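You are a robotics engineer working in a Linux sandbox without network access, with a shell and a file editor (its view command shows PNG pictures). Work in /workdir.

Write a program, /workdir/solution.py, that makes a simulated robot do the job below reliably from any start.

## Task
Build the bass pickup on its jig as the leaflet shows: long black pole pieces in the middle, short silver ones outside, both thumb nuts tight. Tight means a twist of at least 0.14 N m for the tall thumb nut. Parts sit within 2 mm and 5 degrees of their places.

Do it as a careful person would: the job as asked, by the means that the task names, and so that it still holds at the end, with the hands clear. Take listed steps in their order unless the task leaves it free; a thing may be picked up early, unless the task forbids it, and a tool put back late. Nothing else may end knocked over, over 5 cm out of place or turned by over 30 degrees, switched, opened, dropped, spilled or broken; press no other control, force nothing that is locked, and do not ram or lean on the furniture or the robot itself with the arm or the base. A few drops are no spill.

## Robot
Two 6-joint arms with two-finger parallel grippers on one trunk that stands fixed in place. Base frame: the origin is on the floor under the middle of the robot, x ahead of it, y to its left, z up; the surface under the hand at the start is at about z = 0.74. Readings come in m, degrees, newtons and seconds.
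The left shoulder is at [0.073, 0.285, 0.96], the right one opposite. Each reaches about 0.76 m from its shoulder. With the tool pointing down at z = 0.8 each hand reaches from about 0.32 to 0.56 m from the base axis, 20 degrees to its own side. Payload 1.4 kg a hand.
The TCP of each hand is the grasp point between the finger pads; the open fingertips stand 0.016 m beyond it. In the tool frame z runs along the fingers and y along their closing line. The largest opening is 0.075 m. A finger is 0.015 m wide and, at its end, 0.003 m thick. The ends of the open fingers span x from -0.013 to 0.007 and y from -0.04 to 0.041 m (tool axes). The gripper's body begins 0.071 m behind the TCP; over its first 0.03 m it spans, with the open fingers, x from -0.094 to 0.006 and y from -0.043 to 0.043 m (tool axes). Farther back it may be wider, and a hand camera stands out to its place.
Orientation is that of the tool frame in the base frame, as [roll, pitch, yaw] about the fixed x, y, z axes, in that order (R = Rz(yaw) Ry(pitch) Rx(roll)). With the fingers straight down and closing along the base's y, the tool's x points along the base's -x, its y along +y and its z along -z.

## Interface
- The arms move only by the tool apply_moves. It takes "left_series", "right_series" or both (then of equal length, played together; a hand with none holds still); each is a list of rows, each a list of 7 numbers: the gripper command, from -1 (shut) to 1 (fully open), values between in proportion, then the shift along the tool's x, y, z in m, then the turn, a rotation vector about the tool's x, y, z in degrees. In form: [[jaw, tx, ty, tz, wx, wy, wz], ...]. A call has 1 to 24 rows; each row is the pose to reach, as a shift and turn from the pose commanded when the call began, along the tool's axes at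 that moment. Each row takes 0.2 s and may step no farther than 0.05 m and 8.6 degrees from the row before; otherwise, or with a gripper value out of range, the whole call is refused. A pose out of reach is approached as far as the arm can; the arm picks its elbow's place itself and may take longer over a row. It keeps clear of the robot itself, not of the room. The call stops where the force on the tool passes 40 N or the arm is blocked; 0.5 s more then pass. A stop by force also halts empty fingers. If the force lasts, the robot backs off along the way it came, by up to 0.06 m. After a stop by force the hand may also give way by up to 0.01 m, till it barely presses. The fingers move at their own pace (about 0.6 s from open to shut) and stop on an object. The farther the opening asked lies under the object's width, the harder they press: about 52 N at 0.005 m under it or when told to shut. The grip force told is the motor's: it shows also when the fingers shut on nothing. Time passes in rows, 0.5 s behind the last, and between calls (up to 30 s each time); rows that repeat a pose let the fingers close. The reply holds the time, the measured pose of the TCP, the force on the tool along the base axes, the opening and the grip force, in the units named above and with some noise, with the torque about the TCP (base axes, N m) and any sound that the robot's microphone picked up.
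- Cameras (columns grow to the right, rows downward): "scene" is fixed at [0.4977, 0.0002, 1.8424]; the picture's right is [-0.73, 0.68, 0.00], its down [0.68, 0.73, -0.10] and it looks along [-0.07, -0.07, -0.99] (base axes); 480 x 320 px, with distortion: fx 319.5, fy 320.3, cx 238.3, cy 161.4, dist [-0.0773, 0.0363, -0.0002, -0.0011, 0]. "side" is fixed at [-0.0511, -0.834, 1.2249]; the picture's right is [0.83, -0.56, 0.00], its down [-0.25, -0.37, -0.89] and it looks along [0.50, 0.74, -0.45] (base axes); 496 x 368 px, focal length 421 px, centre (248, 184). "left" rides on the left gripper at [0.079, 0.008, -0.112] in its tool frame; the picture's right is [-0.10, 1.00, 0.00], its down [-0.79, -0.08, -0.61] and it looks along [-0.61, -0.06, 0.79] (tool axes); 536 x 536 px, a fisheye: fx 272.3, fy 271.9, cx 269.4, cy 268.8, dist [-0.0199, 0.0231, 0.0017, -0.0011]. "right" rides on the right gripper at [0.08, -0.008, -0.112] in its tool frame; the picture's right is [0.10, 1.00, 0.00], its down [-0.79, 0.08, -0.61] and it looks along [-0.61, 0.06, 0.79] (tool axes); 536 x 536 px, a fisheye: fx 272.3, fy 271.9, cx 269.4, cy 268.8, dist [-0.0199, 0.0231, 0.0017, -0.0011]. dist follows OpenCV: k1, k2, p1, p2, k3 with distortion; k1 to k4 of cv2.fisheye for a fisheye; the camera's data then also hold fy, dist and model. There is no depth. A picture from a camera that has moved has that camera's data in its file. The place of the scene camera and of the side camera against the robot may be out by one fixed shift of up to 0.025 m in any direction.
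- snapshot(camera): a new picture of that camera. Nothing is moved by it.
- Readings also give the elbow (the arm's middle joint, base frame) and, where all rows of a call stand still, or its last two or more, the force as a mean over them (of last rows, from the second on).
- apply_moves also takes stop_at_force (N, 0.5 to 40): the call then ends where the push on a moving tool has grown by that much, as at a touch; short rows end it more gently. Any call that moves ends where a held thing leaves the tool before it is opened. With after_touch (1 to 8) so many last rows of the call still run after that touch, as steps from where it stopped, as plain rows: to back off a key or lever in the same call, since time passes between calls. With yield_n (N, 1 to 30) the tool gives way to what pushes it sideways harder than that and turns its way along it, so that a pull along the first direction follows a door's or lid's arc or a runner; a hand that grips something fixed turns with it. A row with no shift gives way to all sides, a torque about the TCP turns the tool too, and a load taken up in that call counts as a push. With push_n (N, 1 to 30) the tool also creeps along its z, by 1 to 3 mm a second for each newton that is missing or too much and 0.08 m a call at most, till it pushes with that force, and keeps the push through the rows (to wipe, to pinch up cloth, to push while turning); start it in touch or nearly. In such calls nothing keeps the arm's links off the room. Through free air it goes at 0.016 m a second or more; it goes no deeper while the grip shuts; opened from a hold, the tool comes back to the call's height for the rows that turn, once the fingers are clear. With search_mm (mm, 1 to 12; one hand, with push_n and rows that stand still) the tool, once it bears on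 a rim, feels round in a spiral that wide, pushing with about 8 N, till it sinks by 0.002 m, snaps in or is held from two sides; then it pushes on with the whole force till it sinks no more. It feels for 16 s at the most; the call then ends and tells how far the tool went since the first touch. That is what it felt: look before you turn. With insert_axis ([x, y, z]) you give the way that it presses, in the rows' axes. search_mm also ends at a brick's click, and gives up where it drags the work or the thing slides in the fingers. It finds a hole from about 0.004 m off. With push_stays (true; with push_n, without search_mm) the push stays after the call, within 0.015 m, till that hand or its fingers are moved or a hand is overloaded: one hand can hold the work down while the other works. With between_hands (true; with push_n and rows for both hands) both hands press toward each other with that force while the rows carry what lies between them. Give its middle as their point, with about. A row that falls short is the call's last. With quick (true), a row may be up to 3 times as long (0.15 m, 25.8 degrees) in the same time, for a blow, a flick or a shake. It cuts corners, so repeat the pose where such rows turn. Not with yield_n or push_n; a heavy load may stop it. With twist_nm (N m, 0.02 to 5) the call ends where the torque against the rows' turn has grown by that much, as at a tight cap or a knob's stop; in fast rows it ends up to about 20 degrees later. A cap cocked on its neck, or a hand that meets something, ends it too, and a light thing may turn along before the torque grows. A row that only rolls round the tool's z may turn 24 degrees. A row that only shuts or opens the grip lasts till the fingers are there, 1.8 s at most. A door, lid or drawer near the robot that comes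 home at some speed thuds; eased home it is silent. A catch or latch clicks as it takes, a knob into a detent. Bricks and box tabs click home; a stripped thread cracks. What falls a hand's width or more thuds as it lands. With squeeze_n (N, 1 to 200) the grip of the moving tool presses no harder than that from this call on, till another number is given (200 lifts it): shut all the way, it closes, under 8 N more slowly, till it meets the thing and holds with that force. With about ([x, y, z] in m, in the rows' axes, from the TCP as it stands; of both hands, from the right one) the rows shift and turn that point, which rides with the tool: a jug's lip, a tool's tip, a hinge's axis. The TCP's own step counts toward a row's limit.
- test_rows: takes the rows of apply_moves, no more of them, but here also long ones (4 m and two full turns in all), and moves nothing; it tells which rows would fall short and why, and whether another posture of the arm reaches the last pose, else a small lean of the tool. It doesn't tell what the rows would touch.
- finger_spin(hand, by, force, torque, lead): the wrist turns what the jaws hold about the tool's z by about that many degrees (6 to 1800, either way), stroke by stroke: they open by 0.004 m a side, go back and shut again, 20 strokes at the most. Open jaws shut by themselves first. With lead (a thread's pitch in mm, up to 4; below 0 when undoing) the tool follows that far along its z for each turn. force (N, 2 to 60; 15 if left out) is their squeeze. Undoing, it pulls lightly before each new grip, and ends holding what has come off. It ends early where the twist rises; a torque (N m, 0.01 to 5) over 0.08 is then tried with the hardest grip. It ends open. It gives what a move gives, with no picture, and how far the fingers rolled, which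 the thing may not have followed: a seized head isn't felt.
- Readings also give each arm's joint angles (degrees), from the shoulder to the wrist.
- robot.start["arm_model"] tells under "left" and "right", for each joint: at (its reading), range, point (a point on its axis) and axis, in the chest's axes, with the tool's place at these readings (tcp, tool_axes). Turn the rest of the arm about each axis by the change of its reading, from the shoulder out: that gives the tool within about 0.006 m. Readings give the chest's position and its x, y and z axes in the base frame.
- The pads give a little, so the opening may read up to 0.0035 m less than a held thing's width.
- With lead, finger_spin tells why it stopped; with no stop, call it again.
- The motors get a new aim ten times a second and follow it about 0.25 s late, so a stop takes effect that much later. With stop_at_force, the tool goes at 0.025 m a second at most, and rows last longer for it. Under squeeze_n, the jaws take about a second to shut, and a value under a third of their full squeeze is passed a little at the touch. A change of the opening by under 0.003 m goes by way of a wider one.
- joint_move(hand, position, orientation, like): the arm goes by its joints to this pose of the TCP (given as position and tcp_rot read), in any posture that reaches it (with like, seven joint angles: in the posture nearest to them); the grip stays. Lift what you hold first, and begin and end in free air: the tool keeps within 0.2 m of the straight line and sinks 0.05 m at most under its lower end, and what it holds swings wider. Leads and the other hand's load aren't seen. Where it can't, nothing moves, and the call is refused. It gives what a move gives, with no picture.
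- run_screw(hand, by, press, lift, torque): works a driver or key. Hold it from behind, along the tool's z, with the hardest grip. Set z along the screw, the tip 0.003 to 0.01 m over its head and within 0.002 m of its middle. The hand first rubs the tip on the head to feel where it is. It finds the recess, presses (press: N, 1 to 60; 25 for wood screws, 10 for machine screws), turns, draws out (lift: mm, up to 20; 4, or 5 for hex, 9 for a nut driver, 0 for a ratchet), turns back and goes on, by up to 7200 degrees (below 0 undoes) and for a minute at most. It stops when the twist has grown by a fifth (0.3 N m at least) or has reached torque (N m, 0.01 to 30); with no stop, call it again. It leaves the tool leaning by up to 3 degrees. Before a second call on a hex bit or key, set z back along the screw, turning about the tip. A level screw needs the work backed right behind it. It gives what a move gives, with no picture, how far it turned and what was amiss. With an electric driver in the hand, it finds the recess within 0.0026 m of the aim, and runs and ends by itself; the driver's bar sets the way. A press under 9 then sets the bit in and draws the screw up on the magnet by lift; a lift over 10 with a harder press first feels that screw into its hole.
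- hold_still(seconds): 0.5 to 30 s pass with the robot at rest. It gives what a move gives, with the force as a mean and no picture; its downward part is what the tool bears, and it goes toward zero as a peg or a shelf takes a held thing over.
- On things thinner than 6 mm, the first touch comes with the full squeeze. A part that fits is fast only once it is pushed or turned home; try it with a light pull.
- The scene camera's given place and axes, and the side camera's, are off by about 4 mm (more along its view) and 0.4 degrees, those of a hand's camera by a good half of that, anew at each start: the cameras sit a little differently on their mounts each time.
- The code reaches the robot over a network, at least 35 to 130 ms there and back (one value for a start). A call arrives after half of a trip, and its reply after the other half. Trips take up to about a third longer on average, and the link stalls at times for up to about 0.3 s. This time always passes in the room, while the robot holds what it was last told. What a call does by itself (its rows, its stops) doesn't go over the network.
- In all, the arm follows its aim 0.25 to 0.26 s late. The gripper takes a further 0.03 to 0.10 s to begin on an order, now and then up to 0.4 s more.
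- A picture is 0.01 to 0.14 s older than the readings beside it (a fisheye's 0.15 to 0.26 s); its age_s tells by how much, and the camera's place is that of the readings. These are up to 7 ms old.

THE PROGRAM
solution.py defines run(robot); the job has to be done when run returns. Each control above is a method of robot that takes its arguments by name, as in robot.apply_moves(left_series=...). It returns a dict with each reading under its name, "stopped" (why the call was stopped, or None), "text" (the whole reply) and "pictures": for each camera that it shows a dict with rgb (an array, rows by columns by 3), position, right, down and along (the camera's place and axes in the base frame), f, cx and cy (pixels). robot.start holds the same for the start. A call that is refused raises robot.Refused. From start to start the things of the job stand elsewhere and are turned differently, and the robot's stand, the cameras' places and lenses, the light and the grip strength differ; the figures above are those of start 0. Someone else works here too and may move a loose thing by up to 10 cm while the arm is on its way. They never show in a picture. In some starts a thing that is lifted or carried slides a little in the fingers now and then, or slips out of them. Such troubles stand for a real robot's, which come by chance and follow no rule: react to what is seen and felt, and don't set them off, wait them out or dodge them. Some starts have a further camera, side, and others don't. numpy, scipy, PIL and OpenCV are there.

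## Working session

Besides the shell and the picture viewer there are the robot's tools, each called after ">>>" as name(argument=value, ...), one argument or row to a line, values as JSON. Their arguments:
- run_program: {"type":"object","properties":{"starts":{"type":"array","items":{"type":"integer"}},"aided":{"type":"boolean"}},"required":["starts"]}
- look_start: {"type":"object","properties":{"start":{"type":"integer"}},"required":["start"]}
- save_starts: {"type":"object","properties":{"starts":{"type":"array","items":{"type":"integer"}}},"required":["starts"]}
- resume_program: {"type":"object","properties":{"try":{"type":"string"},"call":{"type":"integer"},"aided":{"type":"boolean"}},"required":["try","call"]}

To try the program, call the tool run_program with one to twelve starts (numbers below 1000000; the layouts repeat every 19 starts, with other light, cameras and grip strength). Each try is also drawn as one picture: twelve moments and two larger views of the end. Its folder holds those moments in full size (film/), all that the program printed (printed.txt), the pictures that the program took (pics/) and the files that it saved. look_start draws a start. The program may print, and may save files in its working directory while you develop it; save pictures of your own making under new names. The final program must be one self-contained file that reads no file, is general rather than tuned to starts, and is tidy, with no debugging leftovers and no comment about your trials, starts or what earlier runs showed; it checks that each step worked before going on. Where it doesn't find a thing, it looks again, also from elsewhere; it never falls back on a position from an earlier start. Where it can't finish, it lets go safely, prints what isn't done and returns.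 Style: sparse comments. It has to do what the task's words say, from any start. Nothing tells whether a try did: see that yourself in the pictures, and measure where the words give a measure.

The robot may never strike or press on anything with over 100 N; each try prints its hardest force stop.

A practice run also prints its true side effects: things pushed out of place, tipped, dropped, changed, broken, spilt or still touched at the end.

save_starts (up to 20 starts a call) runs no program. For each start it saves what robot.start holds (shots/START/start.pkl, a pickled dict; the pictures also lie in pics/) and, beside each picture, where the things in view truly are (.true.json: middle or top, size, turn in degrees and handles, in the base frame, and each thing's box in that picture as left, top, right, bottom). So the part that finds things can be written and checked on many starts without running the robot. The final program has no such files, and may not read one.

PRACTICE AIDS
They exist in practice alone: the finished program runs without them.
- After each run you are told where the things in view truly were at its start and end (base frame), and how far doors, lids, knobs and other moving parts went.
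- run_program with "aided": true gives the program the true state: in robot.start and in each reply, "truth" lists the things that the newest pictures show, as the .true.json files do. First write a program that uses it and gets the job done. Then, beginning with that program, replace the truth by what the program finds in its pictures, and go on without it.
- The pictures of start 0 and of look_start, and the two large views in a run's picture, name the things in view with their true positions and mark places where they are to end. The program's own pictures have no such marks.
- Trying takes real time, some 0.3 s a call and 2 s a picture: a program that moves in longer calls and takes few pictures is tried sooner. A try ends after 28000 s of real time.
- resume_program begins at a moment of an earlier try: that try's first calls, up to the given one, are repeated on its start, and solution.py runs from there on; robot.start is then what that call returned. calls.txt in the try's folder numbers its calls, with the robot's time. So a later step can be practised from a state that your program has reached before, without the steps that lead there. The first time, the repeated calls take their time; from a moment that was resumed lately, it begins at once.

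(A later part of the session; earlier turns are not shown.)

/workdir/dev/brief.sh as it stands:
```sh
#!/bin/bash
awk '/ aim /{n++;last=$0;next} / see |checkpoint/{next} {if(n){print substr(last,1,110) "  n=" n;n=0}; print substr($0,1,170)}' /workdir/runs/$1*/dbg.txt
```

```bash
cd /workdir/dev; ./brief.sh 027_start124 | awk '/DONE 14/{f=1} f' | cut -c1-150 | grep -v -E "wind|  found|round|turned" | head -120
```

```text
 613 DONE 14 shell 792 2191
 614 way nut(495,-308,-0.2,0,0.1) <right w20@0 p25 y0 o34 c0.3> <right w20@0 p25 y-15 o34 c0.8> False
 632 grasp [-0.18 -2.6  -0.06 -0.14  0.12 -0.55]
 633 width 18.3
 635 MISHAP the nut has left the fingers
 636   ! apply_moves stopped in row 1 (right hand): the held thing left the tool; the commanded pose is now the measured one ['stopped in row 1 (right
 637 MISHAP stopped in row 1 (right hand): the held thing left the tool
 638 search_at [ 0.49 -0.31  0.81] nut
 642 way nut(431,-325,-0.2,0,0.1) <right w20@0 p25 y-75 o34 c0.3> <right w20@0 p25 y-15 o34 c0.8> False
 653 grasp [-0.3   0.54  0.29 -0.21 -0.07 -0.04]
 654 width 18.0
 669 aim [ 1.19 -0.46  2.73 -1.06 -0.91  3.53] [-0.84 -0.47  0.74  0.69  0.78 -0.39]  n=5
 672 tap [-0.1  -0.3  -3.13 -0.77 -0.5   3.38] True
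 673 lowered [-0.19 -0.05  6.44 -0.07 -0.08  0.37]
 673 strokes -127.5 7.5
 677 nut 0.6 5.73
 693 nut 0.59 4.65
 709 nut 0.6 3.89
 725 nut 0.68 2.88
 740 nut 0.61 2.13
 750   ! apply_moves stopped in row 15 (right hand): the torque grew by the amount asked; the commanded pose is now the measured one ['stopped in row 
 754 nut 0.67 1.58
 768 nut 0.64 1.38
 776   ! apply_moves stopped in row 10 (right hand): the torque grew by the amount asked; the commanded pose is now the measured one ['stopped in row 
 780 nut 0.63 1.08
 791 nut 0.6 1.01
 793 DONE 15 nut 792 2814
 793 way nut(488,-220,5.6,-81,77.4) <right w20@0 p75 y0 o34 c0.1> <right w20@0 p75 y0 o34 c0.0> (array([ 0.51, -0.26]), np.float64(119.99999999999999)
 803 grasp [-0.49  0.08  0.65  0.46  0.46  0.37]
 804 width 18.3
 816 way nut(508,-263,5.6,119,77.4) <right w20@0 p45 y0 o34 c1.1> <right w20@0 p45 y-45 o34 c1.3> (array([ 0.39, -0.05]), np.float64(0.0))
 832 grasp [-0.84 -0.98  0.62  0.57  0.07 -0.39]
 833 width 18.3
 836   ! apply_moves stopped in row 7 (right hand): the held thing left the tool; the commanded pose is now the measured one ['stopped in row 7 (right
 837 MISHAP stopped in row 7 (right hand): the held thing left the tool
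 837 search_at [ 0.45 -0.22  0.85] nut
 841 search_at [ 0.45 -0.22  0.85] nut
 845 search_at [ 0.49 -0.31  0.81] nut
 849 search_at [ 0.47 -0.17  0.74] nut
 853 search_at [ 0.47 -0.34  0.74] nut
 857 way nut(468,-382,-0.2,-0,0.0) <right w20@0 p5 y-120 o34 c0.0> <right w20@0 p5 y-60 o34 c0.0> (array([ 0.31, -0.1 ]), np.float64(0.0))
 867 grasp [-0.96  1.26 -0.91  0.18 -0.24  0.17]
 868 width 10.6
 870 MISHAP the fingers missed the nut
 871 search_at [ 0.48 -0.38  0.75] nut
 875 search_at [ 0.48 -0.38  0.75] nut
 879 search_at [ 0.47 -0.34  0.74] nut
 883 search_at [ 0.47 -0.51  0.74] nut
 887 way nut(471,-390,-0.0,-0,0.1) <right w20@0 p5 y90 o34 c0.0> <right w20@0 p5 y-60 o34 c0.0> (array([ 0.31, -0.1 ]), np.float64(0.0))
 902 grasp [ 0.71  0.08 -0.03  0.88 -0.24  0.33]
 903 width 10.1
 905 MISHAP the fingers missed the nut
 906 search_at [ 0.47 -0.39  0.75] nut
 910 search_at [ 0.47 -0.39  0.75] nut
 914 way nut(472,-380,-0.1,0,0.0) <right w20@0 p5 y-75 o34 c0.0> <right w20@0 p5 y-60 o34 c0.0> (array([ 0.31, -0.1 ]), np.float64(0.0))
 926 grasp [ 0.09  0.28 -0.95  0.02  0.03  0.13]
 927 width 18.2
 938 way nut(307,-101,-0.1,-60,0.0) <left w20@0 p20 y-15 o34 c0.2> <left w20@0 p20 y-75 o34 c0.4> False
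 951 grasp [ 0.66 -0.05 -0.92 -0.04  0.16  0.12]
 952 width 0.0
 954 MISHAP the fingers missed the nut
 955 search_at [ 0.31 -0.1   0.75] nut
 960 way nut(309,-115,-0.1,-0,0.0) <left w20@0 p20 y-105 o34 c0.3> <left w20@0 p20 y-75 o34 c0.4> False
 966 MISHAP the nut has moved
 967 way nut(311,-104,-0.4,-105,0.2) <left w20@0 p20 y-30 o34 c0.5> <left w20@0 p20 y-75 o34 c0.4> False
 975 MISHAP the nut is not where it was
 976 search_at [ 0.32 -0.11  0.75] nut
 982 way nut(309,-114,-0.1,-0,0.0) <left w20@0 p15 y-60 o34 c0.5> <left w20@0 p15 y-75 o34 c0.6> False
 995 grasp [-0.87  0.23 -0.56  0.09  0.07 -0.21]
 996 width 0.1
 998 MISHAP the fingers missed the nut
 999 search_at [ 0.3  -0.11  0.75] nut
1004 way nut(311,-114,-0.1,-0,0.0) <left w20@0 p30 y-75 o34 c0.7> <left w20@0 p30 y-75 o34 c0.5> False
1014 grasp [ 0.98  1.1   1.03  0.09 -0.15  0.07]
1015 width 10.1
1017 MISHAP the fingers missed the nut
1018 search_at [ 0.31 -0.11  0.75] nut
1023 search_at [ 0.31 -0.11  0.75] nut
1027 way nut(314,-114,-0.0,0,0.0) <left w20@0 p10 y-165 o34 c0.7> <left w20@0 p10 y-15 o34 c0.8> False
1047 grasp [ 0.5   1.25  0.43 -0.13 -0.36 -0.3 ]
1048 width 0.1
1050 MISHAP the fingers missed the nut
1051 search_at [ 0.32 -0.12  0.75] nut
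1057 way nut(308,-117,-0.1,0,0.1) <left w20@0 p15 y-90 o34 c1.0> <left w20@0 p15 y-75 o34 c0.6> False
1075 grasp [ 0.3   0.31 -0.62 -0.49  0.72  0.18]
1076 width 0.2
1078 MISHAP the fingers missed the nut
1079 search_at [ 0.31 -0.11  0.75] nut
1084 way nut(307,-132,-0.0,0,0.0) <left w20@0 p15 y-120 o34 c1.2> <left w20@0 p15 y-60 o34 c0.6> False
1093 MISHAP the nut has moved
1093 Traceback (most recent call last):
  File "solution.py", line 2393, in fill
    self.advance(seat)
    ~~~~~~~~~~~~^^^^^^
  File "solution.py", line 2333, in advance
    self.pick(thing, way.take)
    ~~~~~~~~~^^^^^^^^^^^^^^^^^
  File "solution.py", line 2015, in pick
    self.grasp(thing, grip)
    ~~~~~~~~~~^^^^^^^^^^^^^
  File "solution.py", line 2001, in grasp
    self.approach(thing, grip)
    ~~~~~~~~~~~~~^^^^^^^^^^^^^
  File "solution.py", line 1990, in approach
    watch()
    ~~~~~^^
  File "solution.py", line 1978, in watch
    raise Mishap("the " + thing.kind + " has moved")
<run_path>.Mishap: the nut has moved

During handling of the above exception, another exception occurred:

Traceback (most recent call last):
  File "solution.py", line 2527, in run
    try: f(Spy(robot))
         ~^^^^^^^^^^^^
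  File "solution.py", line 2419, in run
    job.fill(seat)
    ~~~~~~~~^^^^^^
  File "solution.py", line 2534, in fill
```

```bash
cd /workdir/dev; python3 ov2.py 130:820,833,846,869,875 124:860,867,926,951,1014 -r 027 -b 190,130,350,310 -z 1.9 -c 5
```

```text
(no output)
```

View /workdir/v/a.png

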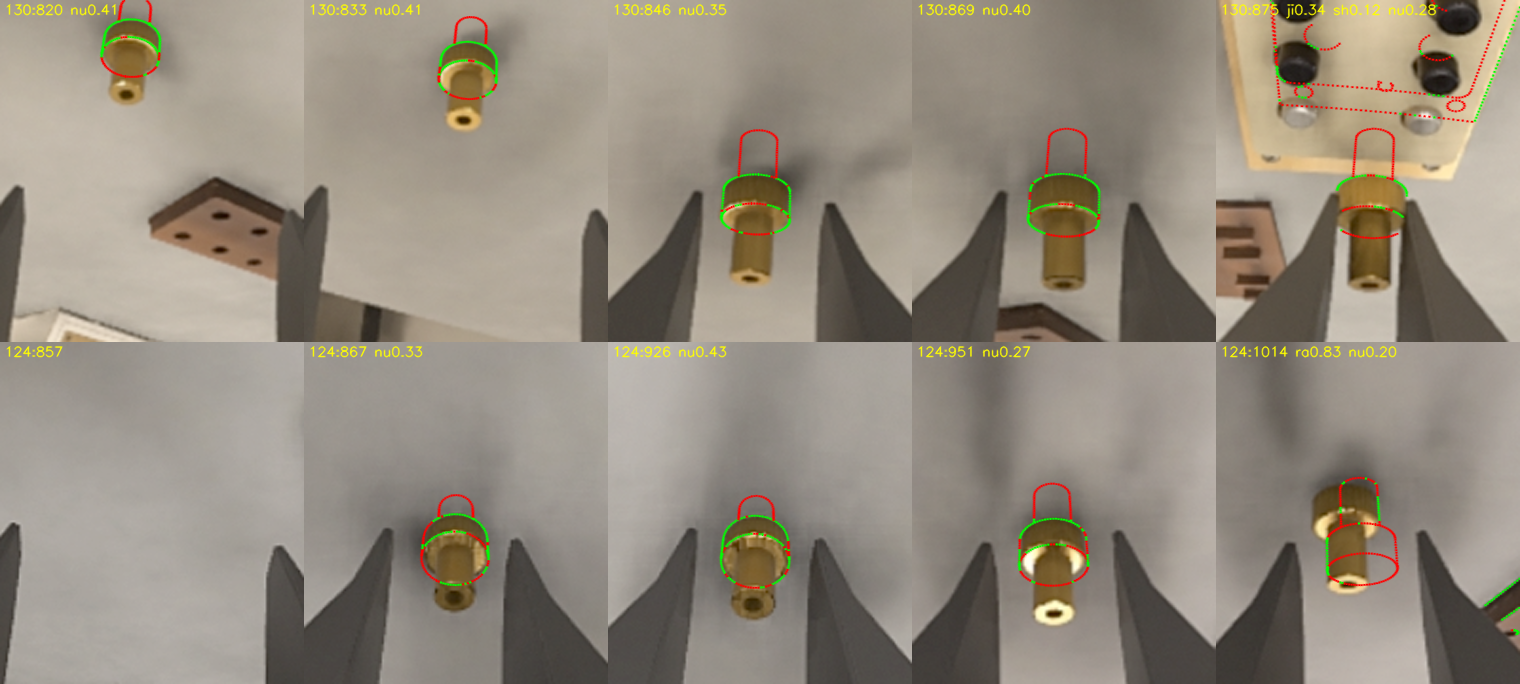

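```bash
cd /workdir; cat src/f_plan.py
```

```text
# ---------------------------------------------------------------- grips

FINGERTIPS = np.array([(x, 0, 15.5) for x in (6.5, -1)]) * MM
TRAVEL = 0.845
ROUND = ("long pole", "short pole", "nut")
RAKED = ("spacer", "bar", "coil", "shell")
ALL_ROUND = range(0, 360, 30)

# Where the fingers take a part, which ways they may close there, its width there, how high over its underside
# the fingertips stay, and how poor the grip is. A rough grip serves only to move the part on the table.
Style = collections.namedtuple("Style", "at yaws width tip cost")
ROUGH = 1.5
STYLES = {
    "plate": [Style((39.5, 0), (0, 180), 34.5, 5.5, 0)]
    + [Style((39.5, y), ALL_ROUND, 2.5, 6, ROUGH) for y in (16, -16)],
    "spacer": [Style((0, 0), (0,), 8, 0.8, 0), Style((0, 0), (90,), 48, 0.8, 1)],
    "bar": [Style((0, 0), (0,), 21, 1, 0), Style((22, 0), (0, 180), 21, 1, ROUGH), Style((0, 0), (90,), 69, 1, 2)],
    "coil": [Style((0, 0), (0,), 20.7, 1.5, 0), Style((26, 0), (0, 180), 20.7, 1.5, ROUGH),
             Style((0, 0), (0,), 20.7, 6, ROUGH)],
    "long pole": [Style((0, 0), (0,), 9.5, 16.5, 0)],
    "short pole": [Style((0, 0), (0,), 9.5, 14.5, 0)],
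    "shell": [Style((0, 0), (0,), 59.1, 7, 0), Style((30, 0), (0, 180), 59.1, 4, ROUGH),
              Style((0, 0), (0,), 59.1, 13.5, ROUGH)],
    "nut": [Style((0, 0), (0,), 20, 20.5, 0)],
}
# The pitches of the hand at which its camera shows a held part well enough to seat it.
SEATING = {"long pole": (15, 40), "short pole": (15, 40), "nut": (-15, 35)}
Hold = collections.namedtuple("Hold", "style pad G cost")
Grip = collections.namedtuple("Grip", "cost arm hold like opening")
Way = collections.namedtuple("Way", "cost take put")


def cheapest(options, default=None):
    return min(options, key=lambda option: option[0], default=default)


def holds(kind):
    """The ways to hold a part; G is the tool in the part's frame, pad is the point of the tool that pinches."""
    pad = np.array([0.5 if kind in ROUND or kind == "plate" else 2.5, 0, 12]) * MM
    low, high = SEATING.get(kind, (-30, 55))
    across = [-105, -90, -75, 75, 90, 105] * (kind in LYING)
    for style, pitch in itertools.product(STYLES[kind], [*range(-50, 66, 5), *across]):
        for yaw in style.yaws:
            R = downward(yaw, pitch)
            rise = ((pad - FINGERTIPS) @ R[2]).max()
            G = frame(np.array([*style.at, style.tip]) * MM + UP * rise - R @ pad, R)
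            yield Hold(style, pad, G, style.cost if low <= pitch <= high else max(style.cost, ROUGH))


def pitch_of(tools):
    return np.arcsin(np.clip(-tools[..., 2, 0], -1, 1)) / DEG


def likenesses(kind):
    """The turns after which a part looks the same."""
    turns = [place(yaw=yaw) for yaw in range(0, 360, 15 if kind in ROUND else 180)]
    flip = frame(2 * SHAPES[kind].middle, rot("x", 180))
    return np.array(turns + [flip @ T for T in turns if "pole" in kind or kind == "spacer"])


def off_table(tools):
    """The tool frames, lifted where the fingertips would touch the table, and by how much."""
    lift = np.maximum(0, TABLE + 0.7 * MM - tools[..., 2, 3] - (tools[..., 2, :3] @ FINGERTIPS.T).min(-1))
    tools = tools.copy()
    tools[..., 2, 3] += lift
    return tools, lift


def resting(shape, T, floor=TABLE):
    """The frame, moved straight down till the shape touches the floor."""
    return shifted(T, UP * (floor - apply(T, shape.rims[:, :3])[:, 2].min()))


def bearing(arm, point):
    d = point - shoulder(arm.side)
    return np.arctan2(d[1], d[0]) / DEG


def hand_points(opening):
    """Points on the hand in the tool frame, and the room that each needs."""
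    points = []
    for z, back, thick in ((15.5, -1, 2.6), (12, -5.5, 3.2), (8, -11, 3.9), (3, -15.5, 4.8), (-4, -22, 6),
                           (-12, -29, 7.4), (-26, -42, 13.5), (-42, -57, 20), (-56, -70, 27)):
        for share, side in itertools.product(np.linspace(0, 1, 3 if z > 5 else 6), (1, -1)):
            for y in (0, thick + (2.6 - thick) * share * 0.7):
                points.append((6.5 + (back - 6.5) * share, side * (opening / 2 + y), z, max(0, 4 - z) * 0.08))
    points += [(x, y, z, 6) for x in np.linspace(-94, 6, 6) for y in np.linspace(-47, 47, 6) for z in (-60, -100)]
    points += [(x, y, -112, 6) for x in (25, 45) for y in (-12, 12)] + [(80, y, -112, 20) for y in (-8, 8)]
    points = np.array(points) * MM
    return points[:, :3], points[:, 3]


OPEN_HAND = hand_points(75)[0]


def room_for(points, need, things):
    """The least clearance, in mm, of points in the room from things given as (shape, frame)."""
    room = 0.03
    for shape, T in things:
        local = apply(inv(T), points)
        near = np.linalg.norm(local - shape.middle, axis=1) < shape.radius + 0.04
        if near.any():
            room = min(room, (shape.clearance(local[near]) - need[near]).min())
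    return room / MM


def effort(arm, tools):
    """How ill the tool frames suit the arm; infinite where it can't come down to them."""
    tools, lift = off_table(tools)
    high = tools.copy()
    high[..., 2, 3] += 0.03
    margin = np.minimum(arm.margin(tools), arm.margin(high))
    pitch, roll = pitch_of(tools), np.arcsin(np.clip(tools[..., 2, 1], -1, 1)) / DEG
    stretch = np.maximum(0, 88 - arm.ideal(tools)[..., 2])
    cost = (np.maximum(0, 12 - margin) / 8) ** 2 + (stretch / 32) ** 2 + ((pitch - 5) / 35) ** 2 + (roll / 25) ** 2
    cost = cost + arm.shunned(tools)
    return np.where((margin > 1) & (lift < 3 * MM) & (tools[..., 2, 2] < -0.35), cost, np.inf)


class Planner:
    """Finds grips that take one part from place to place."""

    def __init__(self, world, arms, thing):
        self.arms, self.kind, self.shape = arms, thing.kind, thing.shape
        self.others = [(t.shape, t.T) for t in world.things if t is not thing]
        self.holds, self.likes = list(holds(thing.kind)), likenesses(thing.kind)
        self.outline = self.shape.rims[::max(1, len(self.shape.rims) // 40), :3]
        self.G = self.likes @ np.array([hold.G for hold in self.holds])[:, None]
        self.costs = np.array([hold.cost for hold in self.holds])

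    def efforts(self, arm, T, seated):
        cost = effort(arm, T @ self.G)
        if seated:
            cost[self.costs >= ROUGH] = np.inf
            if self.kind == "nut":
                cost = np.max([np.roll(cost, k, 1) for k in range(7)], 0)
        return cost

    def room(self, tool, opening, T):
        """The room, in mm, that the hand has beside the part at T."""
        points, need = hand_points(opening)
        points = apply(tool, points)
        return min(room_for(points + UP * 1.5 * MM, need, self.others), room_for(points, need, [(self.shape, T)]) + 2,
                   (points[:, 2] - TABLE - need).min() / MM + 3.3)

    def grip(self, arm, h, T, efforts, seated=False):
        """The best grip with this hold that has room, or None."""
        hold, best = self.holds[h], None
        for k in np.argsort(efforts):
            if efforts[k] >= (best.cost if best else np.inf):
                break
            tool = off_table(T @ self.G[h, k])[0]
            for gap in (7, 4.5, 2.5 if seated else 3):
                opening = min(hold.style.width + 2 * gap, 75)
                room = self.room(tool, opening, T)
                cost = efforts[k] + (max(0, 4 - room) / 2.5) ** 2 + (7 - gap) / (15 if seated else 5)
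                if room > 0.8 and (not best or cost < best.cost):
                    best = Grip(cost, arm, hold, self.likes[k], opening * MM)
                if room >= 4:
                    break
        return best

    def grips(self, T, seated, count):
        """Some of the best grips at T."""
        found = []
        for arm in self.arms:
            efforts = self.efforts(arm, T, seated)
            order = [h for h in np.argsort(efforts.min(1) + self.costs) if efforts[h].min() < np.inf]
            found += itertools.islice(filter(None, (self.grip(arm, h, T, efforts[h], seated) for h in order)), count)
        return found

    def direct(self, T, goal, seated=True):
        """The best way from T to the goal without letting go, or None."""
        options, best = [], None
        for arm in self.arms:
            here, there = self.efforts(arm, T, False), self.efforts(arm, goal, seated)
            bounds = here.min(1) + there.min(1) + self.costs
            options += [(bounds[h], arm, h, here[h], there[h]) for h in np.flatnonzero(bounds < np.inf)]
        for bound, arm, h, here, there in sorted(options, key=lambda option: option[0]):
            if best and bound >= best.cost:
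                break
            take = self.grip(arm, h, T, here)
            put = take and self.grip(arm, h, goal, there, seated)
            if put and (not best or take.cost + put.cost + self.costs[h] < best.cost):
                best = Way(take.cost + put.cost + self.costs[h], take, put)
        return best

    def free_places(self, rest, step=0.025):
        """Frames on the table where the part has room, and a cost for having little."""
        period = 1 if self.kind in ROUND and tilt_of(rest) < 45 else 360 if self.kind == "nut" else 180
        places = np.array([frame((x, y, TABLE), rot("z", yaw)) for x in np.arange(0.26, 0.58, step)
                           for y in np.arange(-0.45, 0.48, step) for yaw in range(0, period, 30)])
        footprint = apply(rest, self.outline) * [1, 1, 0] + UP * 3 * MM
        points = np.einsum("vij,nj->vni", places[:, :3, :3], footprint) + places[:, None, :3, 3]
        room = np.full(len(places), 0.04)
        for shape, T in self.others:
            near = np.linalg.norm(places[:, :3, 3] - T[:3, 3], axis=1) < shape.radius + self.shape.radius + 0.05
            room[near] = np.minimum(room[near], shape.clearance(apply(inv(T), points[near])).min(1, initial=1))
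        return places[room > 0.014] @ rest, (0.04 - room[room > 0.014]) * 40

    def least_effort(self, grips, places):
        costs = [effort(g.arm, places[:, None] @ self.likes @ g.hold.G).min(1) + g.cost + g.hold.cost for g in grips]
        return np.min(costs + [np.full(len(places), np.inf)], 0)

    def stopover(self, T, places, cost, onward, count):
        """The best way from T to one of the places, given the way on from there, as (cost, way, place), or None."""
        distance = np.linalg.norm(places[:, :3, 3] - T[:3, 3], axis=1)
        cost = cost + self.least_effort(self.grips(T, False, 4), places) + 2 * distance
        found = []
        for v in np.argsort(cost)[:10 * count]:
            first = cost[v] < np.inf and len(found) < count and self.direct(T, places[v], False)
            second = first and onward(places[v])
            if second:
                found.append((first.cost + second[0], first, places[v]))
        return cheapest(found)

    def staged(self, T, goal):
        """By way of a place on the table, where the part is set upright and taken anew."""
        places, cost = self.free_places(place(z=4 * (self.kind == "spacer" and tilt_of(T) > 45)))
        cost = cost + self.least_effort(self.grips(goal, True, 4), places)
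        return self.stopover(T, places, cost, lambda U: self.direct(U, goal), 3)

    def relaid(self, T, goal):
        """For a lying part that can't be set upright from where it is: by way of a better place to lie."""
        places, cost = self.free_places(LYING[self.kind], 0.04)
        slanting = [hold for hold in self.holds if round(pitch_of(hold.G)) in (-40, 50)]
        cost = cost + self.least_effort([Grip(0, arm, hold, None, 0) for arm in self.arms for hold in slanting], places)
        return self.stopover(T, places, cost, lambda U: self.staged(U, goal), 1)

    def clear(self, T):
        points = apply(T, self.outline) + UP * 2 * MM
        return room_for(points, np.zeros(len(points)), self.others) > 4

    def dragged(self, T, point, facing, way):
        """The part's frames as a point of its side is pushed along the way, 5 mm apart, while it has room."""
        gyration = 0.85 * (self.shape.high[:2] ** 2).sum()
        for _ in range(20):
            lever = np.cross(UP, T[:3, :3] @ point)
            push = np.linalg.solve(np.eye(3) + np.outer(lever, lever) / gyration, way * 5 * MM)
            T = frame(T[:3, 3] + push, turn(UP * (lever @ push) / gyration) @ T[:3, :3])
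            if T[:3, :3] @ facing @ unit(push) > -0.75 or not self.clear(T):
                return
            yield T

    def remoteness(self, T):
        """A cost for a part that no grip reaches: how near it can be drawn from T."""
        costs = []
        for arm in self.arms:
            way = (shoulder(arm.side) - T[:3, 3]) * [1, 1, 0]
            blocked = (d for d in np.arange(0, 0.15, 0.02) if not self.clear(shifted(T, unit(way) * (d + 0.02))))
            costs.append(3 + 20 * (norm(way) - 0.7 * next(blocked, 0.16)))
        return min(costs)

    def hook(self, T, point, facing):
        """The easiest grip that has the shut fingertips beside this point of the part, or None."""
        tip, out, options = apply(T, point), T[:3, :3] @ facing * MM, []
        for arm, swing, pitch in itertools.product(self.arms, (-20, -10, 0, 10, 20), range(21, 52, 3)):
            R = downward(bearing(arm, tip) + swing, pitch)
            tool = frame(tip - R @ FINGERTIPS[0], R)
            options.append((float(effort(arm, shifted(tool, 8 * out))), arm, tool))
        points, need = hand_points(0)
        for cost, arm, tool in sorted(options, key=lambda option: option[0]):
            beside = (shifted(tool, back * out) for back in range(4, 26 * (cost < 8)))
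            tool = next((U for U in beside if room_for(apply(U, points), need, [(self.shape, T)]) > 2.5), None)
            if tool is not None and effort(arm, tool) < np.inf and self.room(tool, 0, T) > 1:
                hold = Hold(Style((0, 0), (), 0, point[2] / MM, 0), None, inv(T) @ tool, 0)
                return Grip(float(effort(arm, tool)), arm, hold, None, 0.0)

    def pushes(self, T):
        """The ways to push the part with shut fingertips, as (cost, grip, push, place)."""
        slab = max(self.shape.slabs, key=lambda s: s.z1)
        sides = [((x, y), (0, y)) for x in (-0.7, -0.3, 0, 0.3, 0.7) for y in (1, -1)]
        ends = [((x, 0), (x, 0)) for x in (1, -1)]
        for at, facing in sides + ends:
            point, facing = np.r_[slab.half * at, max(MM, slab.z1 - 5.5 * MM)], np.r_[facing, 0]
            grip = self.hook(T, point, facing)
            for skew in (-24, -12, 0, 12, 24) if grip else ():
                way = -rot("z", yaw_of(T) + skew) @ facing
                for step, U in enumerate(self.dragged(T, point, facing, way), 1):
                    push = way * (5 * step + 3) * MM
                    end = shifted(T @ grip.hold.G, push)
                    if step % 2 == 0 and (effort(grip.arm, end) == np.inf or self.room(end, 0, raised(T, -99)) < 1):
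                        break
                    if step % 2 == 0 and step > 2:
                        yield grip.cost / 5 + step / 30 + abs(skew) / 60 + abs(facing[0]), grip, push, U

    def raked(self, T):
        """A push that brings the part to where a grip reaches it, or else nearer, as (grip, push, place), or None."""
        pushes, best = list(self.pushes(T)), (np.inf, None)
        bounds = [cost + min((self.efforts(arm, U, False).min(1) + self.costs).min() for arm in self.arms)
                  for cost, *_, U in pushes]
        for k in np.argsort(bounds)[:40]:
            for grip in self.grips(pushes[k][3], False, 1) if bounds[k] < min(best[0], 9) else ():
                best = cheapest([best, (pushes[k][0] + grip.cost + grip.hold.cost, pushes[k][1:])])
        nearer = ((cost / 4 + self.remoteness(push[2]), push) for cost, *push in pushes)
        return best[1] or cheapest(itertools.chain([(self.remoteness(T), None)], nearer))[1]
```

```bash
cd /workdir; cat src/g_find.py; grep -n -i "nut" src/b_shape.py src/d_world.py src/c_view.py src/e_arm.py
```

```text
# ---------------------------------------------------------------- finding things

BENCH = (0.17, 0.80, -0.62, 0.68)
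BEHIND = (0.62, 0.90, -0.5, 0.5)
GRID = (np.mgrid[:90, :90][::-1].reshape(2, -1).T + 0.5) / 90
SLID = spread(4, 0.2, 0.2, 5)
TIPPED = spread(4, 7, 9, 5)
LEANING = ("plate", "bar", "coil", "shell")
SLIM = ("spacer", "bar", "coil", "long pole", "short pole")

# How many there are, the least quality of a find, and bounds on its brightness and warmth against the table's.
Looks = collections.namedtuple("Looks", "count least bright warm")
ANY = (-9, 9)
LOOKS = {"tray": Looks(1, 0.32, (-1.2, -0.15), (0.08, 9)),
         "rack": Looks(1, 0.3, (-1.2, -0.15), (0.08, 9)),
         "shell": Looks(1, 0.5, (-0.55, 9), (-0.15, 0.55)),
         "plate": Looks(1, 0.46, ANY, ANY),
         "coil": Looks(2, 0.46, (-9, -0.3), (-0.2, 0.4)),
         "spacer": Looks(2, 0.44, (-0.15, 9), (0.0, 0.65)),
         "nut": Looks(2, 0.45, ANY, (0.15, 9)),
         "bar": Looks(1, 0.45, (-0.8, -0.1), (-0.15, 0.1)),
         "long pole": Looks(4, 0.47, (-9, -0.4), (-9, 0.25)),
         "short pole": Looks(4, 0.33, (-0.4, 9), (-9, 0.2))}
HOLDERS = {"spacer": "tray", "long pole": "rack", "short pole": "rack"}


def level_cov(T, xy, z, tilt, yaw):
    """A spread along the room's axes, for a frame that may lie on its side."""
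    A = np.kron(np.eye(2), T[:3, :3].T)
    return A @ spread(xy, z, tilt, yaw) @ A.T


def around(point, radius):
    return point[0] - radius, point[0] + radius, point[1] - radius, point[1] + radius


def clear_part(view):
    """A mask of the picture without the hand."""
    rows, cols = view.rgb.shape[:2]
    uv = GRID * (cols, rows)
    jaws, T = view.screens[0]
    hidden = jaws.blocks(apply(inv(T), view.rays(uv) * 0.3), inv(T)[:3, 3], 2 * MM)
    mask = (view.within(uv, 8) & ~hidden).reshape(90, 90).astype(np.float32)
    return cv2.resize(cv2.erode(mask, np.ones((2, 2))), (cols, rows))


def clearness(view, shape, T):
    """How well the picture shows a shape at T."""
    seen = inv(view.camera().T) @ T
    eye = inv(seen)[:3, 3]
    share = len(Outline(view, shape, seen, view.screens).p) / max(1, len(shape.edges(eye)[0]))
    steep = (view.camera().T[2, 3] - T[2, 3]) / norm(eye)
    return (share > (0.2 if shape.radius > 0.2 else 0.45)) * share * steep * (0.25 / max(norm(eye), 0.2)) ** 2


class Finder:
    """Looks for things in a set of pictures."""

    def __init__(self, world, views):
        self.world, self.views, self.doubts = world, views, []
        self.masks = [clear_part(view) for view in views]
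        for thing in world.things:
            self.explain(thing)

    def explain(self, thing):
        """The edges of a known thing count for no other."""
        for view, mask in zip(self.views, self.masks):
            T = inv(view.camera().T) @ thing.T
            if thing.kind == "leaflet":
                rays = apply(inv(T), view.rays(GRID * mask.shape[::-1]) * 0.8)
                clear = ~thing.shape.blocks(rays, inv(T)[:3, 3], 6 * MM)
                mask *= cv2.resize(clear.reshape(90, 90).astype(np.float32), mask.shape[::-1]) ** 2
            for u, v in view.lens(apply(T, Outline(view, thing.shape, T).p)):
                cv2.circle(mask, (int(u + 0.5), int(v + 0.5)), 2, 0, -1)

    def weights(self, shape, T):
        return np.array([clearness(view, shape, T) for view in self.views])

    def settle(self, kind, pose, cov):
        """Adds a thing near the pose and fits it to the best pictures. Gives it and its mean quality."""
        thing = self.world.add(kind, pose, cov)
        weights = self.weights(thing.shape, thing.T)
        order = [k for k in np.argsort(-weights)[:4] if weights[k] > max(0.05, 0.15 * weights.max())]
        quality = [self.world.observe(self.views[k], thing) for k in order]
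        return thing, np.dot(quality, weights[order]) / (weights[order].sum() + 0.05)

    def rate(self, kind, pose, cov):
        with self.world.supposing():
            thing, quality = self.settle(kind, pose, cov)
            rating = quality * self.plausible(thing, pose.T) * 0.8 ** sum(
                kind == k and norm(thing.centre - p) < 0.008 and abs(thing.T[:3, 2] @ axis) > 0.7
                for k, p, axis in self.world.refuted)
            if not pose.H.any():
                rating *= min(1.0, 1.4 - 1.2 * self.borrowed(thing))
            T = thing.T
        if rating > 0.2 and not pose.H.any() and self.beyond_ends(kind, T) > 1.15 * quality:
            rating = 0.0
        return rating, kind, pose, cov

    def plausible(self, thing, sought):
        taken = any(overlap(thing, other) for other in self.world.things if other is not thing)
        sunk = apply(thing.T, thing.shape.rims[:, :3])[:, 2].min() < TABLE - 0.005
        on_rim = thing.kind in LEANING and thing.centre[0] < BENCH[0] + 0.07 and thing.T[2, 3] > TABLE + 0.004
        return not (taken or sunk or on_rim) and abs(tilt_of(thing.T) - tilt_of(sought)) < 32 and self.coloured(thing)

    def beyond_ends(self, kind, T):
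        """How well a slim part fits beyond its two ends, as it does on the table's rim."""
        length = SHAPES[kind].high[2] * T[:3, 2] if kind in ROUND else SHAPES[kind].high[0] * 2 * T[:3, 0]
        total = 0.0
        for sign in (1, -1) if kind in SLIM and abs(unit(length)[2]) < 0.5 else ():
            with self.world.supposing():
                total += self.settle(kind, known(shifted(T, sign * length)), level_cov(T, 1, 0.2, 0.2, 2))[1]
        return total

    def borrowed(self, thing):
        """The share of its edges that lie on those of known things."""
        weights, shares = self.weights(thing.shape, thing.T), []
        order = np.argsort(-weights)[:3]
        for k in order:
            view, T = self.views[k], inv(self.views[k].camera().T) @ thing.T
            uv = view.lens(apply(T, Outline(view, thing.shape, T, view.screens).p))
            shares.append((view.sample(uv[None], self.masks[k], cv2.INTER_LINEAR) < 0.3).mean() if len(uv) else 0.0)
        return np.dot(shares, weights[order]) / (weights[order].sum() + 1e-6)

    def coloured(self, thing):
        return all(low < value < high for value, (low, high) in zip(self.colour(thing), LOOKS[thing.kind][2:]))

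    def colour(self, thing):
        """The brightness of its top against the table's, and how much warmer it is."""
        slab = max(thing.shape.slabs, key=lambda s: s.half.prod() * (s.z1 + 0.01))
        xy = slab.at + slab.half * np.array(list(itertools.product((-0.5, -0.2, 0.2, 0.5), repeat=2)))
        points = apply(thing.T, np.c_[xy, np.full(len(xy), slab.z1)]) if tilt_of(thing.T) < 45 else apply(
            thing.T, np.c_[xy / 2, np.linspace(0.2, 0.8, len(xy)) * slab.z1])
        a = np.linspace(0, 2 * np.pi, 40)
        circle, foot = np.c_[np.cos(a), np.sin(a), 0 * a], np.r_[thing.centre[:2], TABLE]
        ring = np.vstack([foot + (thing.shape.radius + r) * circle for r in (0.02, 0.05, 0.09)])
        found, weights = [], self.weights(thing.shape, thing.T)
        for k in np.argsort(-weights)[:3]:
            view = self.views[k]
            inside, outside = (view.lens(apply(inv(view.camera().T), p))[None] for p in (points, ring))
            own = np.median(view.sample(inside)[0], 0)
            table = view.sample(outside)[0][view.sample(outside, self.masks[k])[0] > 0.5]
            if weights[k] > 0.05 and len(table) > 9:
                greyest = np.argsort(np.ptp(table, axis=1) / (table.mean(1) + 1) - table.mean(1) / 500)
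                ratio = np.log((own.clip(0) + 8) / (np.median(table[greyest[:len(table) // 2]], 0) + 8))
                found.append((ratio.mean(), ratio[0] - ratio[2]))
        return np.median(found, 0) if found else np.zeros(2)

    def accept(self, options, margin=0.0):
        """Takes the best option, if it is good enough. One in a holder may owe edges to that, and so counts less."""
        options = [option for option in options if option[0] > LOOKS[option[1]].least + margin]
        if options:
            _, kind, *best = max(options, key=lambda option: option[0] * (0.85 if option[2].H.any() else 1))
            thing, _ = self.settle(kind, *best)
            self.explain(thing)
            for holder in self.world.all(HOLDERS.get(kind)):
                if holder.shape.slabs[0].distance(apply(inv(holder.T), thing.centre)[:2], holes=False) < 0:
                    thing.put(thing.pose, 0.0, holder)
            trace("  found", thing, max(o[0] for o in options), *self.colour(thing))
            return thing

    def accept_best(self, kind, options):
        least = LOOKS[kind].least
        while self.missing(kind) and self.accept(options):
            options = [self.rate(*option[1:]) if option[0] > least else option
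                       for option in options if self.missing(kind)]
        self.doubts += [(quality, kind, pose.T[:3, 3]) for quality, _, pose, _ in options if quality > 0.2]

    def missing(self, kind):
        return LOOKS[kind].count - len(self.world.all(kind))

    def options(self, kind, box, lift=0):
        """Rated places in the box for things that rest on the table, or about so many mm over it."""
        box, options = common(box, BENCH), []
        for template in TEMPLATES[kind] if box else ():
            for _, T in template.spots(self.views, self.masks, box, self.missing(kind) + (2 if lift else 3), lift=lift):
                free = level_cov(T, 3, 1, 2, 4) if kind in ROUND else level_cov(T, 5, 5, 12, 5)
                options.append(self.rate(kind, known(T), free if lift else level_cov(T, 3, 0.2, 0.2, 3)))
                if kind in LEANING and options[-1][0] < 0.6 and not lift:
                    leaning = self.rate(kind, known(raised(T, 7)), spread(6, 7, 12, 5))
                    options[-1] = leaning if leaning[0] > options[-1][0] + 0.06 else options[-1]
                if sum(option[0] > LOOKS[kind].least + 0.15 for option in options) >= self.missing(kind):
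                    return options
        return options

    def ledges(self, box):
        """Where in the box, and how many mm over the table, a part may have come to rest on something."""
        found = []
        for thing in self.world.all("tray", "rack", "jig", "bar", "coil", "shell"):
            corners = apply(thing.T, thing.shape.rims[:, :3])
            low, high = corners.min(0), corners.max(0)
            lift = (thing.T[2, 3] - TABLE + thing.shape.slabs[0].z1) / MM
            found.append((common(box, (low[0], high[0], low[1], high[1])), lift))
        return [ledge for ledge in found if ledge[0]]

    def brighter(self, T, inside, outside):
        """How surely the points inside are whiter than those outside."""
        total = count = 0
        for view, mask in zip(self.views, self.masks):
            uv = view.lens(apply(inv(view.camera().T) @ T, np.stack([inside, outside])))
            weight = (view.sample(uv, mask, cv2.INTER_LINEAR) * view.within(uv)).prod(0)
            white = np.log(view.sample(uv, how=cv2.INTER_LINEAR).min(-1) + 8)
            total, count = total + np.tanh((white[0] - white[1]) / 0.15) @ weight, count + weight.sum()
        return total / (count + 10)

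    def search_leaflet(self):
        """Its foot gives a line, and its white margins the place along that."""
        ends = [np.array([(end * x, y, 0) for y in range(-130, 131, 10)]) * MM for end in (1, -1) for x in (205, 216)]
        options = []
        for _, T in TEMPLATES["leaflet"][0].spots(self.views, self.masks, BEHIND, 3):
            with self.world.supposing():
                T = self.settle("leaflet", known(T), level_cov(T, 20, 1, 1, 3))[0].T
            options += [T @ place(x) for x in range(-200, 201, 5)]
        T = max(options, key=lambda T: self.brighter(T, *ends[:2]) + self.brighter(T, *ends[2:]))
        self.explain(self.world.add("leaflet", known(T), spread(3, 3, 1, 1)))

    def in_holders(self, kind, margin):
        """Takes the parts that clearly are in their holder. Gives the less clear ones."""
        places = {"rack": [(place(*hole, 5), spread(0.5, 0.2, 1, 0.1)) for hole in RACK_HOLES],
                  "tray": [(place(x, 63.6, 14), spread(1.5, 0.3, 0.5, 2)) for x in (32.5, -32.5)]}
        unclear = []
        for holder in self.world.all(HOLDERS.get(kind)):
            for T, cov in places[holder.kind]:
                kinds = [k for k in HOLDERS if HOLDERS[k] == holder.kind and self.missing(k)]
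                options = [self.rate(k, holder.pose @ T, cov) for k in kinds]
                if options and not self.accept(options, margin):
                    unclear.append(max(options, key=lambda option: option[0]))
        return [option for option in unclear if option[1] == kind]

    def search(self, box=BENCH, closely=False):
        for kind in LOOKS:
            options = self.in_holders(kind, 0.15 * closely) if self.missing(kind) else []
            for area, lift in [(box, 0)] + self.ledges(box) * (closely and kind not in ("tray", "rack")):
                if self.missing(kind):
                    options += self.options(kind, area, lift)
            self.accept_best(kind, options)
        for kind in LEANING:
            if self.missing(kind):
                self.accept_best(kind, self.options(kind, box, 12))


def common(a, b):
    """What two boxes have in common, or None."""
    box = max(a[0], b[0]), min(a[1], b[1]), max(a[2], b[2]), min(a[3], b[3])
    return box if box[0] < box[1] and box[2] < box[3] else None


def overlap(a, b):
    """Whether the first thing lies where the second is."""
    high = a.shape.high
    p = apply(inv(b.T) @ a.T, np.array([(x, 0, z) for x in (-0.6, 0, 0.6) for z in (0.3, 0.7)]) * high)
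    holes = b.kind == "rack"
    inside = [(s.distance(p[:, :2], holes) < 0) & (p[:, 2] > s.z0) & (p[:, 2] < s.z1) for s in b.shape.slabs]
    return np.any(inside, 0).mean() > 0.4
src/b_shape.py:208:    "nut": Shape([disc(11.5, 0, 19), disc(20, 19, 28.5)], 1.2),
src/c_view.py:234:LYING = {"nut": lying(5.75, 28.5, 12.6), "long pole": lying(4.75, 28), "short pole": lying(4.75, 25),
src/c_view.py:252:    templates("nut", (place(), 28.5, 1.5, (0, 1)), (LYING["nut"], 9, 2, (0, 360))),
```

```bash
cd /workdir; sed -n 150,254p src/c_view.py; cat src/d_world.py
```

```text
    pose = prior if guess is None else guess
    for stage in range(4):
        outline = Outline(view, shape, pose, screens)
        if len(outline.p) < 12:
            return Match(prior, cov, 0.0, outline)
        if stage < 2:
            reach = outline.reach(pose, cov)
            if reach > (1.0, 6.0)[stage]:
                pose = outline.search(pose, cov * (1, 3 / reach)[stage] ** 2, int(tries * np.clip(reach / 5, 0.4, 4)))
        else:
            widths = (2, 1.4, 1, 0.7, 0.5) if stage == 2 else (1, 0.7, 0.5, 0.4)
            pose, after, weight = outline.refine(pose, prior, cov, widths)
    return Match(pose, after, float(weight.mean()), outline)


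class Template:
    """The edges that a part shows from above when it rests in one way, for a search over the table."""

    def __init__(self, shape, rest, height, cell, yaws=(0, 180)):
        self.rest, self.z, self.cell = rest, height * MM, cell * MM
        p, t, _ = shape.edges(apply(inv(rest), UP * 5))
        p, t = apply(rest, p), t @ rest[:3, :3].T
        keep = (np.abs(t[:, 2]) < 0.5) & (np.abs(p[:, 2] - self.z) < 8 * MM)
        self.p = p[keep, :2] / self.cell
        way = np.exp(2j * np.arctan2(t[keep, 0], -t[keep, 1]))
        weight = 1 / (1 + 0.9 * (way * way.mean().conj()).real)
        self.taps = way.conj() * weight / weight.sum()
        self.half = int(np.linalg.norm(self.p, axis=1).max()) + 2
        self.yaws = np.arange(*yaws, 1.7 / self.half / DEG)

    def field(self, view, mask, xs, ys, lift):
        """The picture's edge directions on a grid at the template's height, and how well it shows each cell."""
        camera = view.camera().T
        grid = np.stack(np.broadcast_arrays(xs[:, None], ys, TABLE + self.z + lift * MM), -1)
        p = apply(inv(camera), grid).astype(np.float32)
        uv = view.lens(p)
        image = cv2.GaussianBlur(np.sqrt(view.sample(uv, how=cv2.INTER_LINEAR) + 8), (0, 0), 0.8)
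        gx, gy = (cv2.Sobel(image, -1, *d, ksize=1) for d in ((0, 1), (1, 0)))
        xx, xy, yy = (cv2.transform(a * b, np.ones((1, 3))) for a, b in ((gx, gx), (gx, gy), (gy, gy)))
        near = 0.25 ** 2 / np.einsum("ijk,ijk->ij", p, p)
        weight = view.sample(uv, mask, cv2.INTER_LINEAR) * near ** 3 * ((camera[2, 3] - TABLE) / 0.25) ** 3
        return (xx - yy + 2j * xy) / (xx + yy + 0.15) * weight, weight

    def spots(self, views, masks, box, count, blur=0.7, lift=0):
        """The best places within the box (x0, x1, y0, y1), as (score, frame). Endless edges don't count."""
        pad = self.half * self.cell
        xs, ys = (np.arange(a - pad, b + pad + self.cell, self.cell) for a, b in (box[:2], box[2:]))
        size = fft.next_fast_len(len(xs)), fft.next_fast_len(len(ys))
        field, weight = np.zeros(size, np.complex64), np.full(size, 0.01, np.float32)
        for view, mask in zip(views, masks):
            camera = view.camera().T
            i, j = (np.flatnonzero(np.abs(axis - camera[k, 3]) < 1.3 * (camera[2, 3] - TABLE) + 0.05)
                    for k, axis in enumerate((xs, ys)))
            if min(len(i), len(j)) > 4:
                f, w = self.field(view, mask, xs[i], ys[j], lift)
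                field[i[0]:i[-1] + 1, j[0]:j[-1] + 1] += f
                weight[i[0]:i[-1] + 1, j[0]:j[-1] + 1] += w
        spectrum = ndimage.fourier_gaussian(fft.fft2(field / weight), blur)
        best, turned = np.full(size, -1, np.float32), np.zeros(size, np.float32)
        for yaw in self.yaws:
            kernel = np.zeros(size, np.complex64)
            i, j = np.round(self.p @ rot("z", yaw)[:2, :2].T).astype(int).T
            np.add.at(kernel, (-i, -j), self.taps * np.exp(-2j * yaw * DEG))
            score = fft.ifft2(spectrum * fft.fft2(kernel)).real
            length = np.round(np.ptp(self.p[:, 0]) * rot("z", yaw)[:2, 0]).astype(int)
            score -= np.minimum(np.roll(score, length, (0, 1)), np.roll(score, -length, (0, 1))).clip(0)
            turned[score > best] = yaw
            best = np.maximum(best, score)
        inner = np.s_[self.half:len(xs) - self.half, self.half:len(ys) - self.half]
        best, turned, found = best[inner].copy(), turned[inner], []
        for _ in range(count):
            i, j = np.unravel_index(best.argmax(), best.shape)
            T = frame((xs[i + self.half], ys[j + self.half], TABLE + lift * MM), rot("z", turned[i, j]))
            found.append((float(best[i, j]), T @ self.rest))
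            cv2.circle(best, (int(j), int(i)), max(6, self.half // 2), -1, -1)
        return found


def lying(radius, length, slope=0.0):
    """A round part on its side; the radius is that of its lower end."""
    T = frame(UP * radius * MM * np.cos(slope * DEG), rot("y", 90 - slope))
    return shifted(T, [-length * MM / 2, 0, 0])


LYING = {"nut": lying(5.75, 28.5, 12.6), "long pole": lying(4.75, 28), "short pole": lying(4.75, 25),
         "spacer": frame(np.array([0, 3, 4]) * MM, rot("x", 90))}


def templates(kind, *rests):
    return kind, [Template(SHAPES[kind], *rest) for rest in rests]


TEMPLATES = dict([
    templates("jig", (place(), JIG_TOP, 3, (55, 125))),
    templates("leaflet", (frame(UP * 0.132, rot("x", 70)), 0, 5, (-125, -55))),
    templates("tray", (place(), 7, 3, (0, 360))),
    templates("rack", (place(), 12, 2.5)),
    templates("shell", (place(), 21.5, 2.5)),
    templates("plate", (place(), 3, 2.5)),
    templates("coil", (place(), 12.6, 2)),
    templates("bar", (place(), 6, 2)),
    templates("spacer", (place(), 6, 1.5), (LYING["spacer"], 8, 1.5)),
    templates("nut", (place(), 28.5, 1.5, (0, 1)), (LYING["nut"], 9, 2, (0, 360))),
    templates("long pole", (place(), 27.5, 1.5, (0, 1)), (LYING["long pole"], 5, 1.5)),
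    templates("short pole", (place(), 24.5, 1.5, (0, 1)), (LYING["short pole"], 5, 1.5))])


# ---------------------------------------------------------------- what is known

STATES = 312
PICTURE_ERROR = spread(0.06, 0.06, 0.05, 0.04)


class Pose:
    """A frame, and how it changes with the errors of all that is estimated."""

    def __init__(self, T, H):
        self.T, self.H = T, H

    def __matmul__(self, other):
        if isinstance(other, Pose):
            return Pose(self.T @ other.T, adjoint(inv(other.T)) @ self.H + other.H)
        return Pose(self.T @ other, adjoint(inv(other)) @ self.H)

    def inv(self):
        return Pose(inv(self.T), -adjoint(self.T) @ self.H)


def known(T):
    return Pose(T, np.zeros((6, STATES)))


def along_sight(thing, seen, most):
    """The blur of a picture's edges makes a small thing seem nearer or farther than it is."""
    sight = thing.shape.middle - inv(seen)[:3, 3]
    error = unit(sight) * min(most * MM, sight @ sight / (800 * thing.shape.high[0]))
    return np.outer(*[np.r_[error, 0, 0, 0]] * 2)


def picture_error(thing, seen):
    return PICTURE_ERROR + along_sight(thing, seen, 9) * (thing.shape.high[0] < 0.03)


class World:
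    """One Kalman filter over the arms' errors, the cameras' mounts and the things' poses."""

    def __init__(self):
        self.P = np.zeros((STATES, STATES))
        self.owners, self.things, self.refuted, self.used = [], [], [], 0
        self.cameras = collections.deque(Frame(self, np.eye(4), np.zeros((6, 6))) for _ in range(16))
        self.free = [Thing(self) for _ in range(26)]

    def allot(self, owner, cov):
        at = slice(self.used, self.used + len(cov))
        self.used = at.stop
        self.P[at, at] = cov
        self.owners.append(owner)
        return at

    def cov(self, pose):
        return pose.H @ self.P @ pose.H.T

    def learn(self, pose, before, T, after):
        """The pose, so far known within before, is found to be T within after."""
        gain = np.linalg.solve(before, pose.H @ self.P).T
        change = gain @ untwist(inv(pose.T) @ T)
        self.P -= gain @ (before - after) @ gain.T
        self.P = (self.P + self.P.T) / 2
        for owner in self.owners:
            owner.correct(change[owner.at])

    def assume(self, pose, T, cov):
        before = self.cov(pose) + PICTURE_ERROR * 0.01
        gain = before @ np.linalg.inv(before + cov)
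        self.learn(pose, before, pose.T @ twist(gain @ untwist(inv(pose.T) @ T)), before - gain @ before)

    def keep(self, view):
        """Makes a picture usable after its arm has moved on."""
        camera = self.cameras[0]
        self.cameras.rotate()
        camera.put(view.camera(), 0.0)
        view.camera = lambda: camera.pose
        return view

    def add(self, kind, pose, cov, parent=None):
        thing = self.free.pop()
        thing.kind, thing.shape, thing.seat, thing.fresh, thing.missed = kind, SHAPES[kind], None, False, 0
        thing.put(pose, cov, parent)
        self.things.append(thing)
        return thing

    def forget(self, thing):
        for child in [t for t in self.things if t.parent is thing]:
            self.forget(child)
        thing.put(known(np.eye(4)), 0.0)
        self.things.remove(thing)
        self.free.append(thing)

    @contextlib.contextmanager
    def supposing(self):
        """What is learnt within is unlearnt afterwards."""
        P, states = self.P.copy(), [dict(vars(owner)) for owner in self.owners]
        things, free = list(self.things), list(self.free)
        yield
        self.P, self.things, self.free = P, things, free
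        for owner, state in zip(self.owners, states):
            vars(owner).update(state)

    def all(self, *kinds):
        return [t for t in self.things if t.kind in kinds]

    def screens(self, camera, thing, T):
        """What may hide the thing at T in the camera."""
        back, centre = inv(camera.T), apply(T, thing.shape.middle)
        found = []
        for other in self.things:
            U = back @ other.T
            c = apply(U, other.shape.middle)
            span = other.shape.radius / norm(c) + thing.shape.radius / norm(centre)
            if other is not thing and norm(unit(c) - unit(centre)) < 1.3 * span:
                found.append((other.shape, U))
        return found

    def match(self, view, thing, slack=0.0, guess=None):
        seen = view.camera().inv() @ thing.pose
        before = self.cov(seen) + picture_error(thing, seen.T) + slack
        screens = view.screens + self.screens(view.camera(), thing, seen.T)
        return seen, before, fit(view, thing.shape, seen.T, before, screens, guess=guess)

    def observe(self, view, thing, *slacks, least=0.35, gain=0.06, guess=None):
        """Corrects the estimate by the thing's edges; the slacks say how it may have moved. Gives the quality."""
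        seen, before, best = self.match(view, thing, guess=guess)
        taken = None
        for slack in slacks:
            if best.quality < 0.72:
                wider = self.match(view, thing, slack)
                shown = min(1.0, (len(wider[2].outline.p) + 1) / (len(best.outline.p) + 1))
                if wider[2].quality * shown > max(best.quality + gain, least):
                    (seen, before, best), taken = wider, slack
        if best.quality < least:
            return best.quality
        if taken is not None:
            thing.loosen(taken)
        if (np.abs(untwist(inv(seen.T) @ best.pose)) > np.array([3, 3, 3, 1.5, 1.5, 1.5]) * UNITS).any():
            self.learn(seen, before, best.pose, before)
            seen = view.camera().inv() @ thing.pose
            before = self.cov(seen) + picture_error(thing, seen.T)
            pose, after, _ = best.outline.refine(best.pose, seen.T, before, (0.7, 0.5, 0.4))
            best = best._replace(pose=pose, cov=after)
        self.learn(seen, before, best.pose, best.cov)
        return best.quality


class Frame:
    """An estimated frame: in the room, in a hand or on another thing."""

    def __init__(self, world, T, cov):
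        self.world, self.local, self.parent = world, T, None
        self.at = world.allot(self, cov)

    def correct(self, change):
        self.local = self.local @ twist(change)

    @property
    def pose(self):
        own = known(self.local)
        own.H[:, self.at] = np.eye(6)
        return self.parent.pose @ own if self.parent else own

    @property
    def T(self):
        return self.parent.T @ self.local if self.parent else self.local

    def loosen(self, cov):
        self.world.P[self.at, self.at] += cov

    def put(self, pose, cov, parent=None):
        """From now on it is at this pose, give or take cov, and moves with its parent."""
        P = self.world.P
        pose = parent.pose.inv() @ pose if parent else pose
        across = pose.H @ P
        own = across @ pose.H.T + cov
        P[self.at], P[:, self.at] = across, across.T
        P[self.at, self.at] = own
        self.local, self.parent = pose.T, parent


class Thing(Frame):
    def __init__(self, world):
        super().__init__(world, np.eye(4), np.zeros((6, 6)))
        self.kind = self.shape = self.seat = self.fresh = self.missed = None

    @property
    def centre(self):
        return apply(self.T, self.shape.middle)
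```

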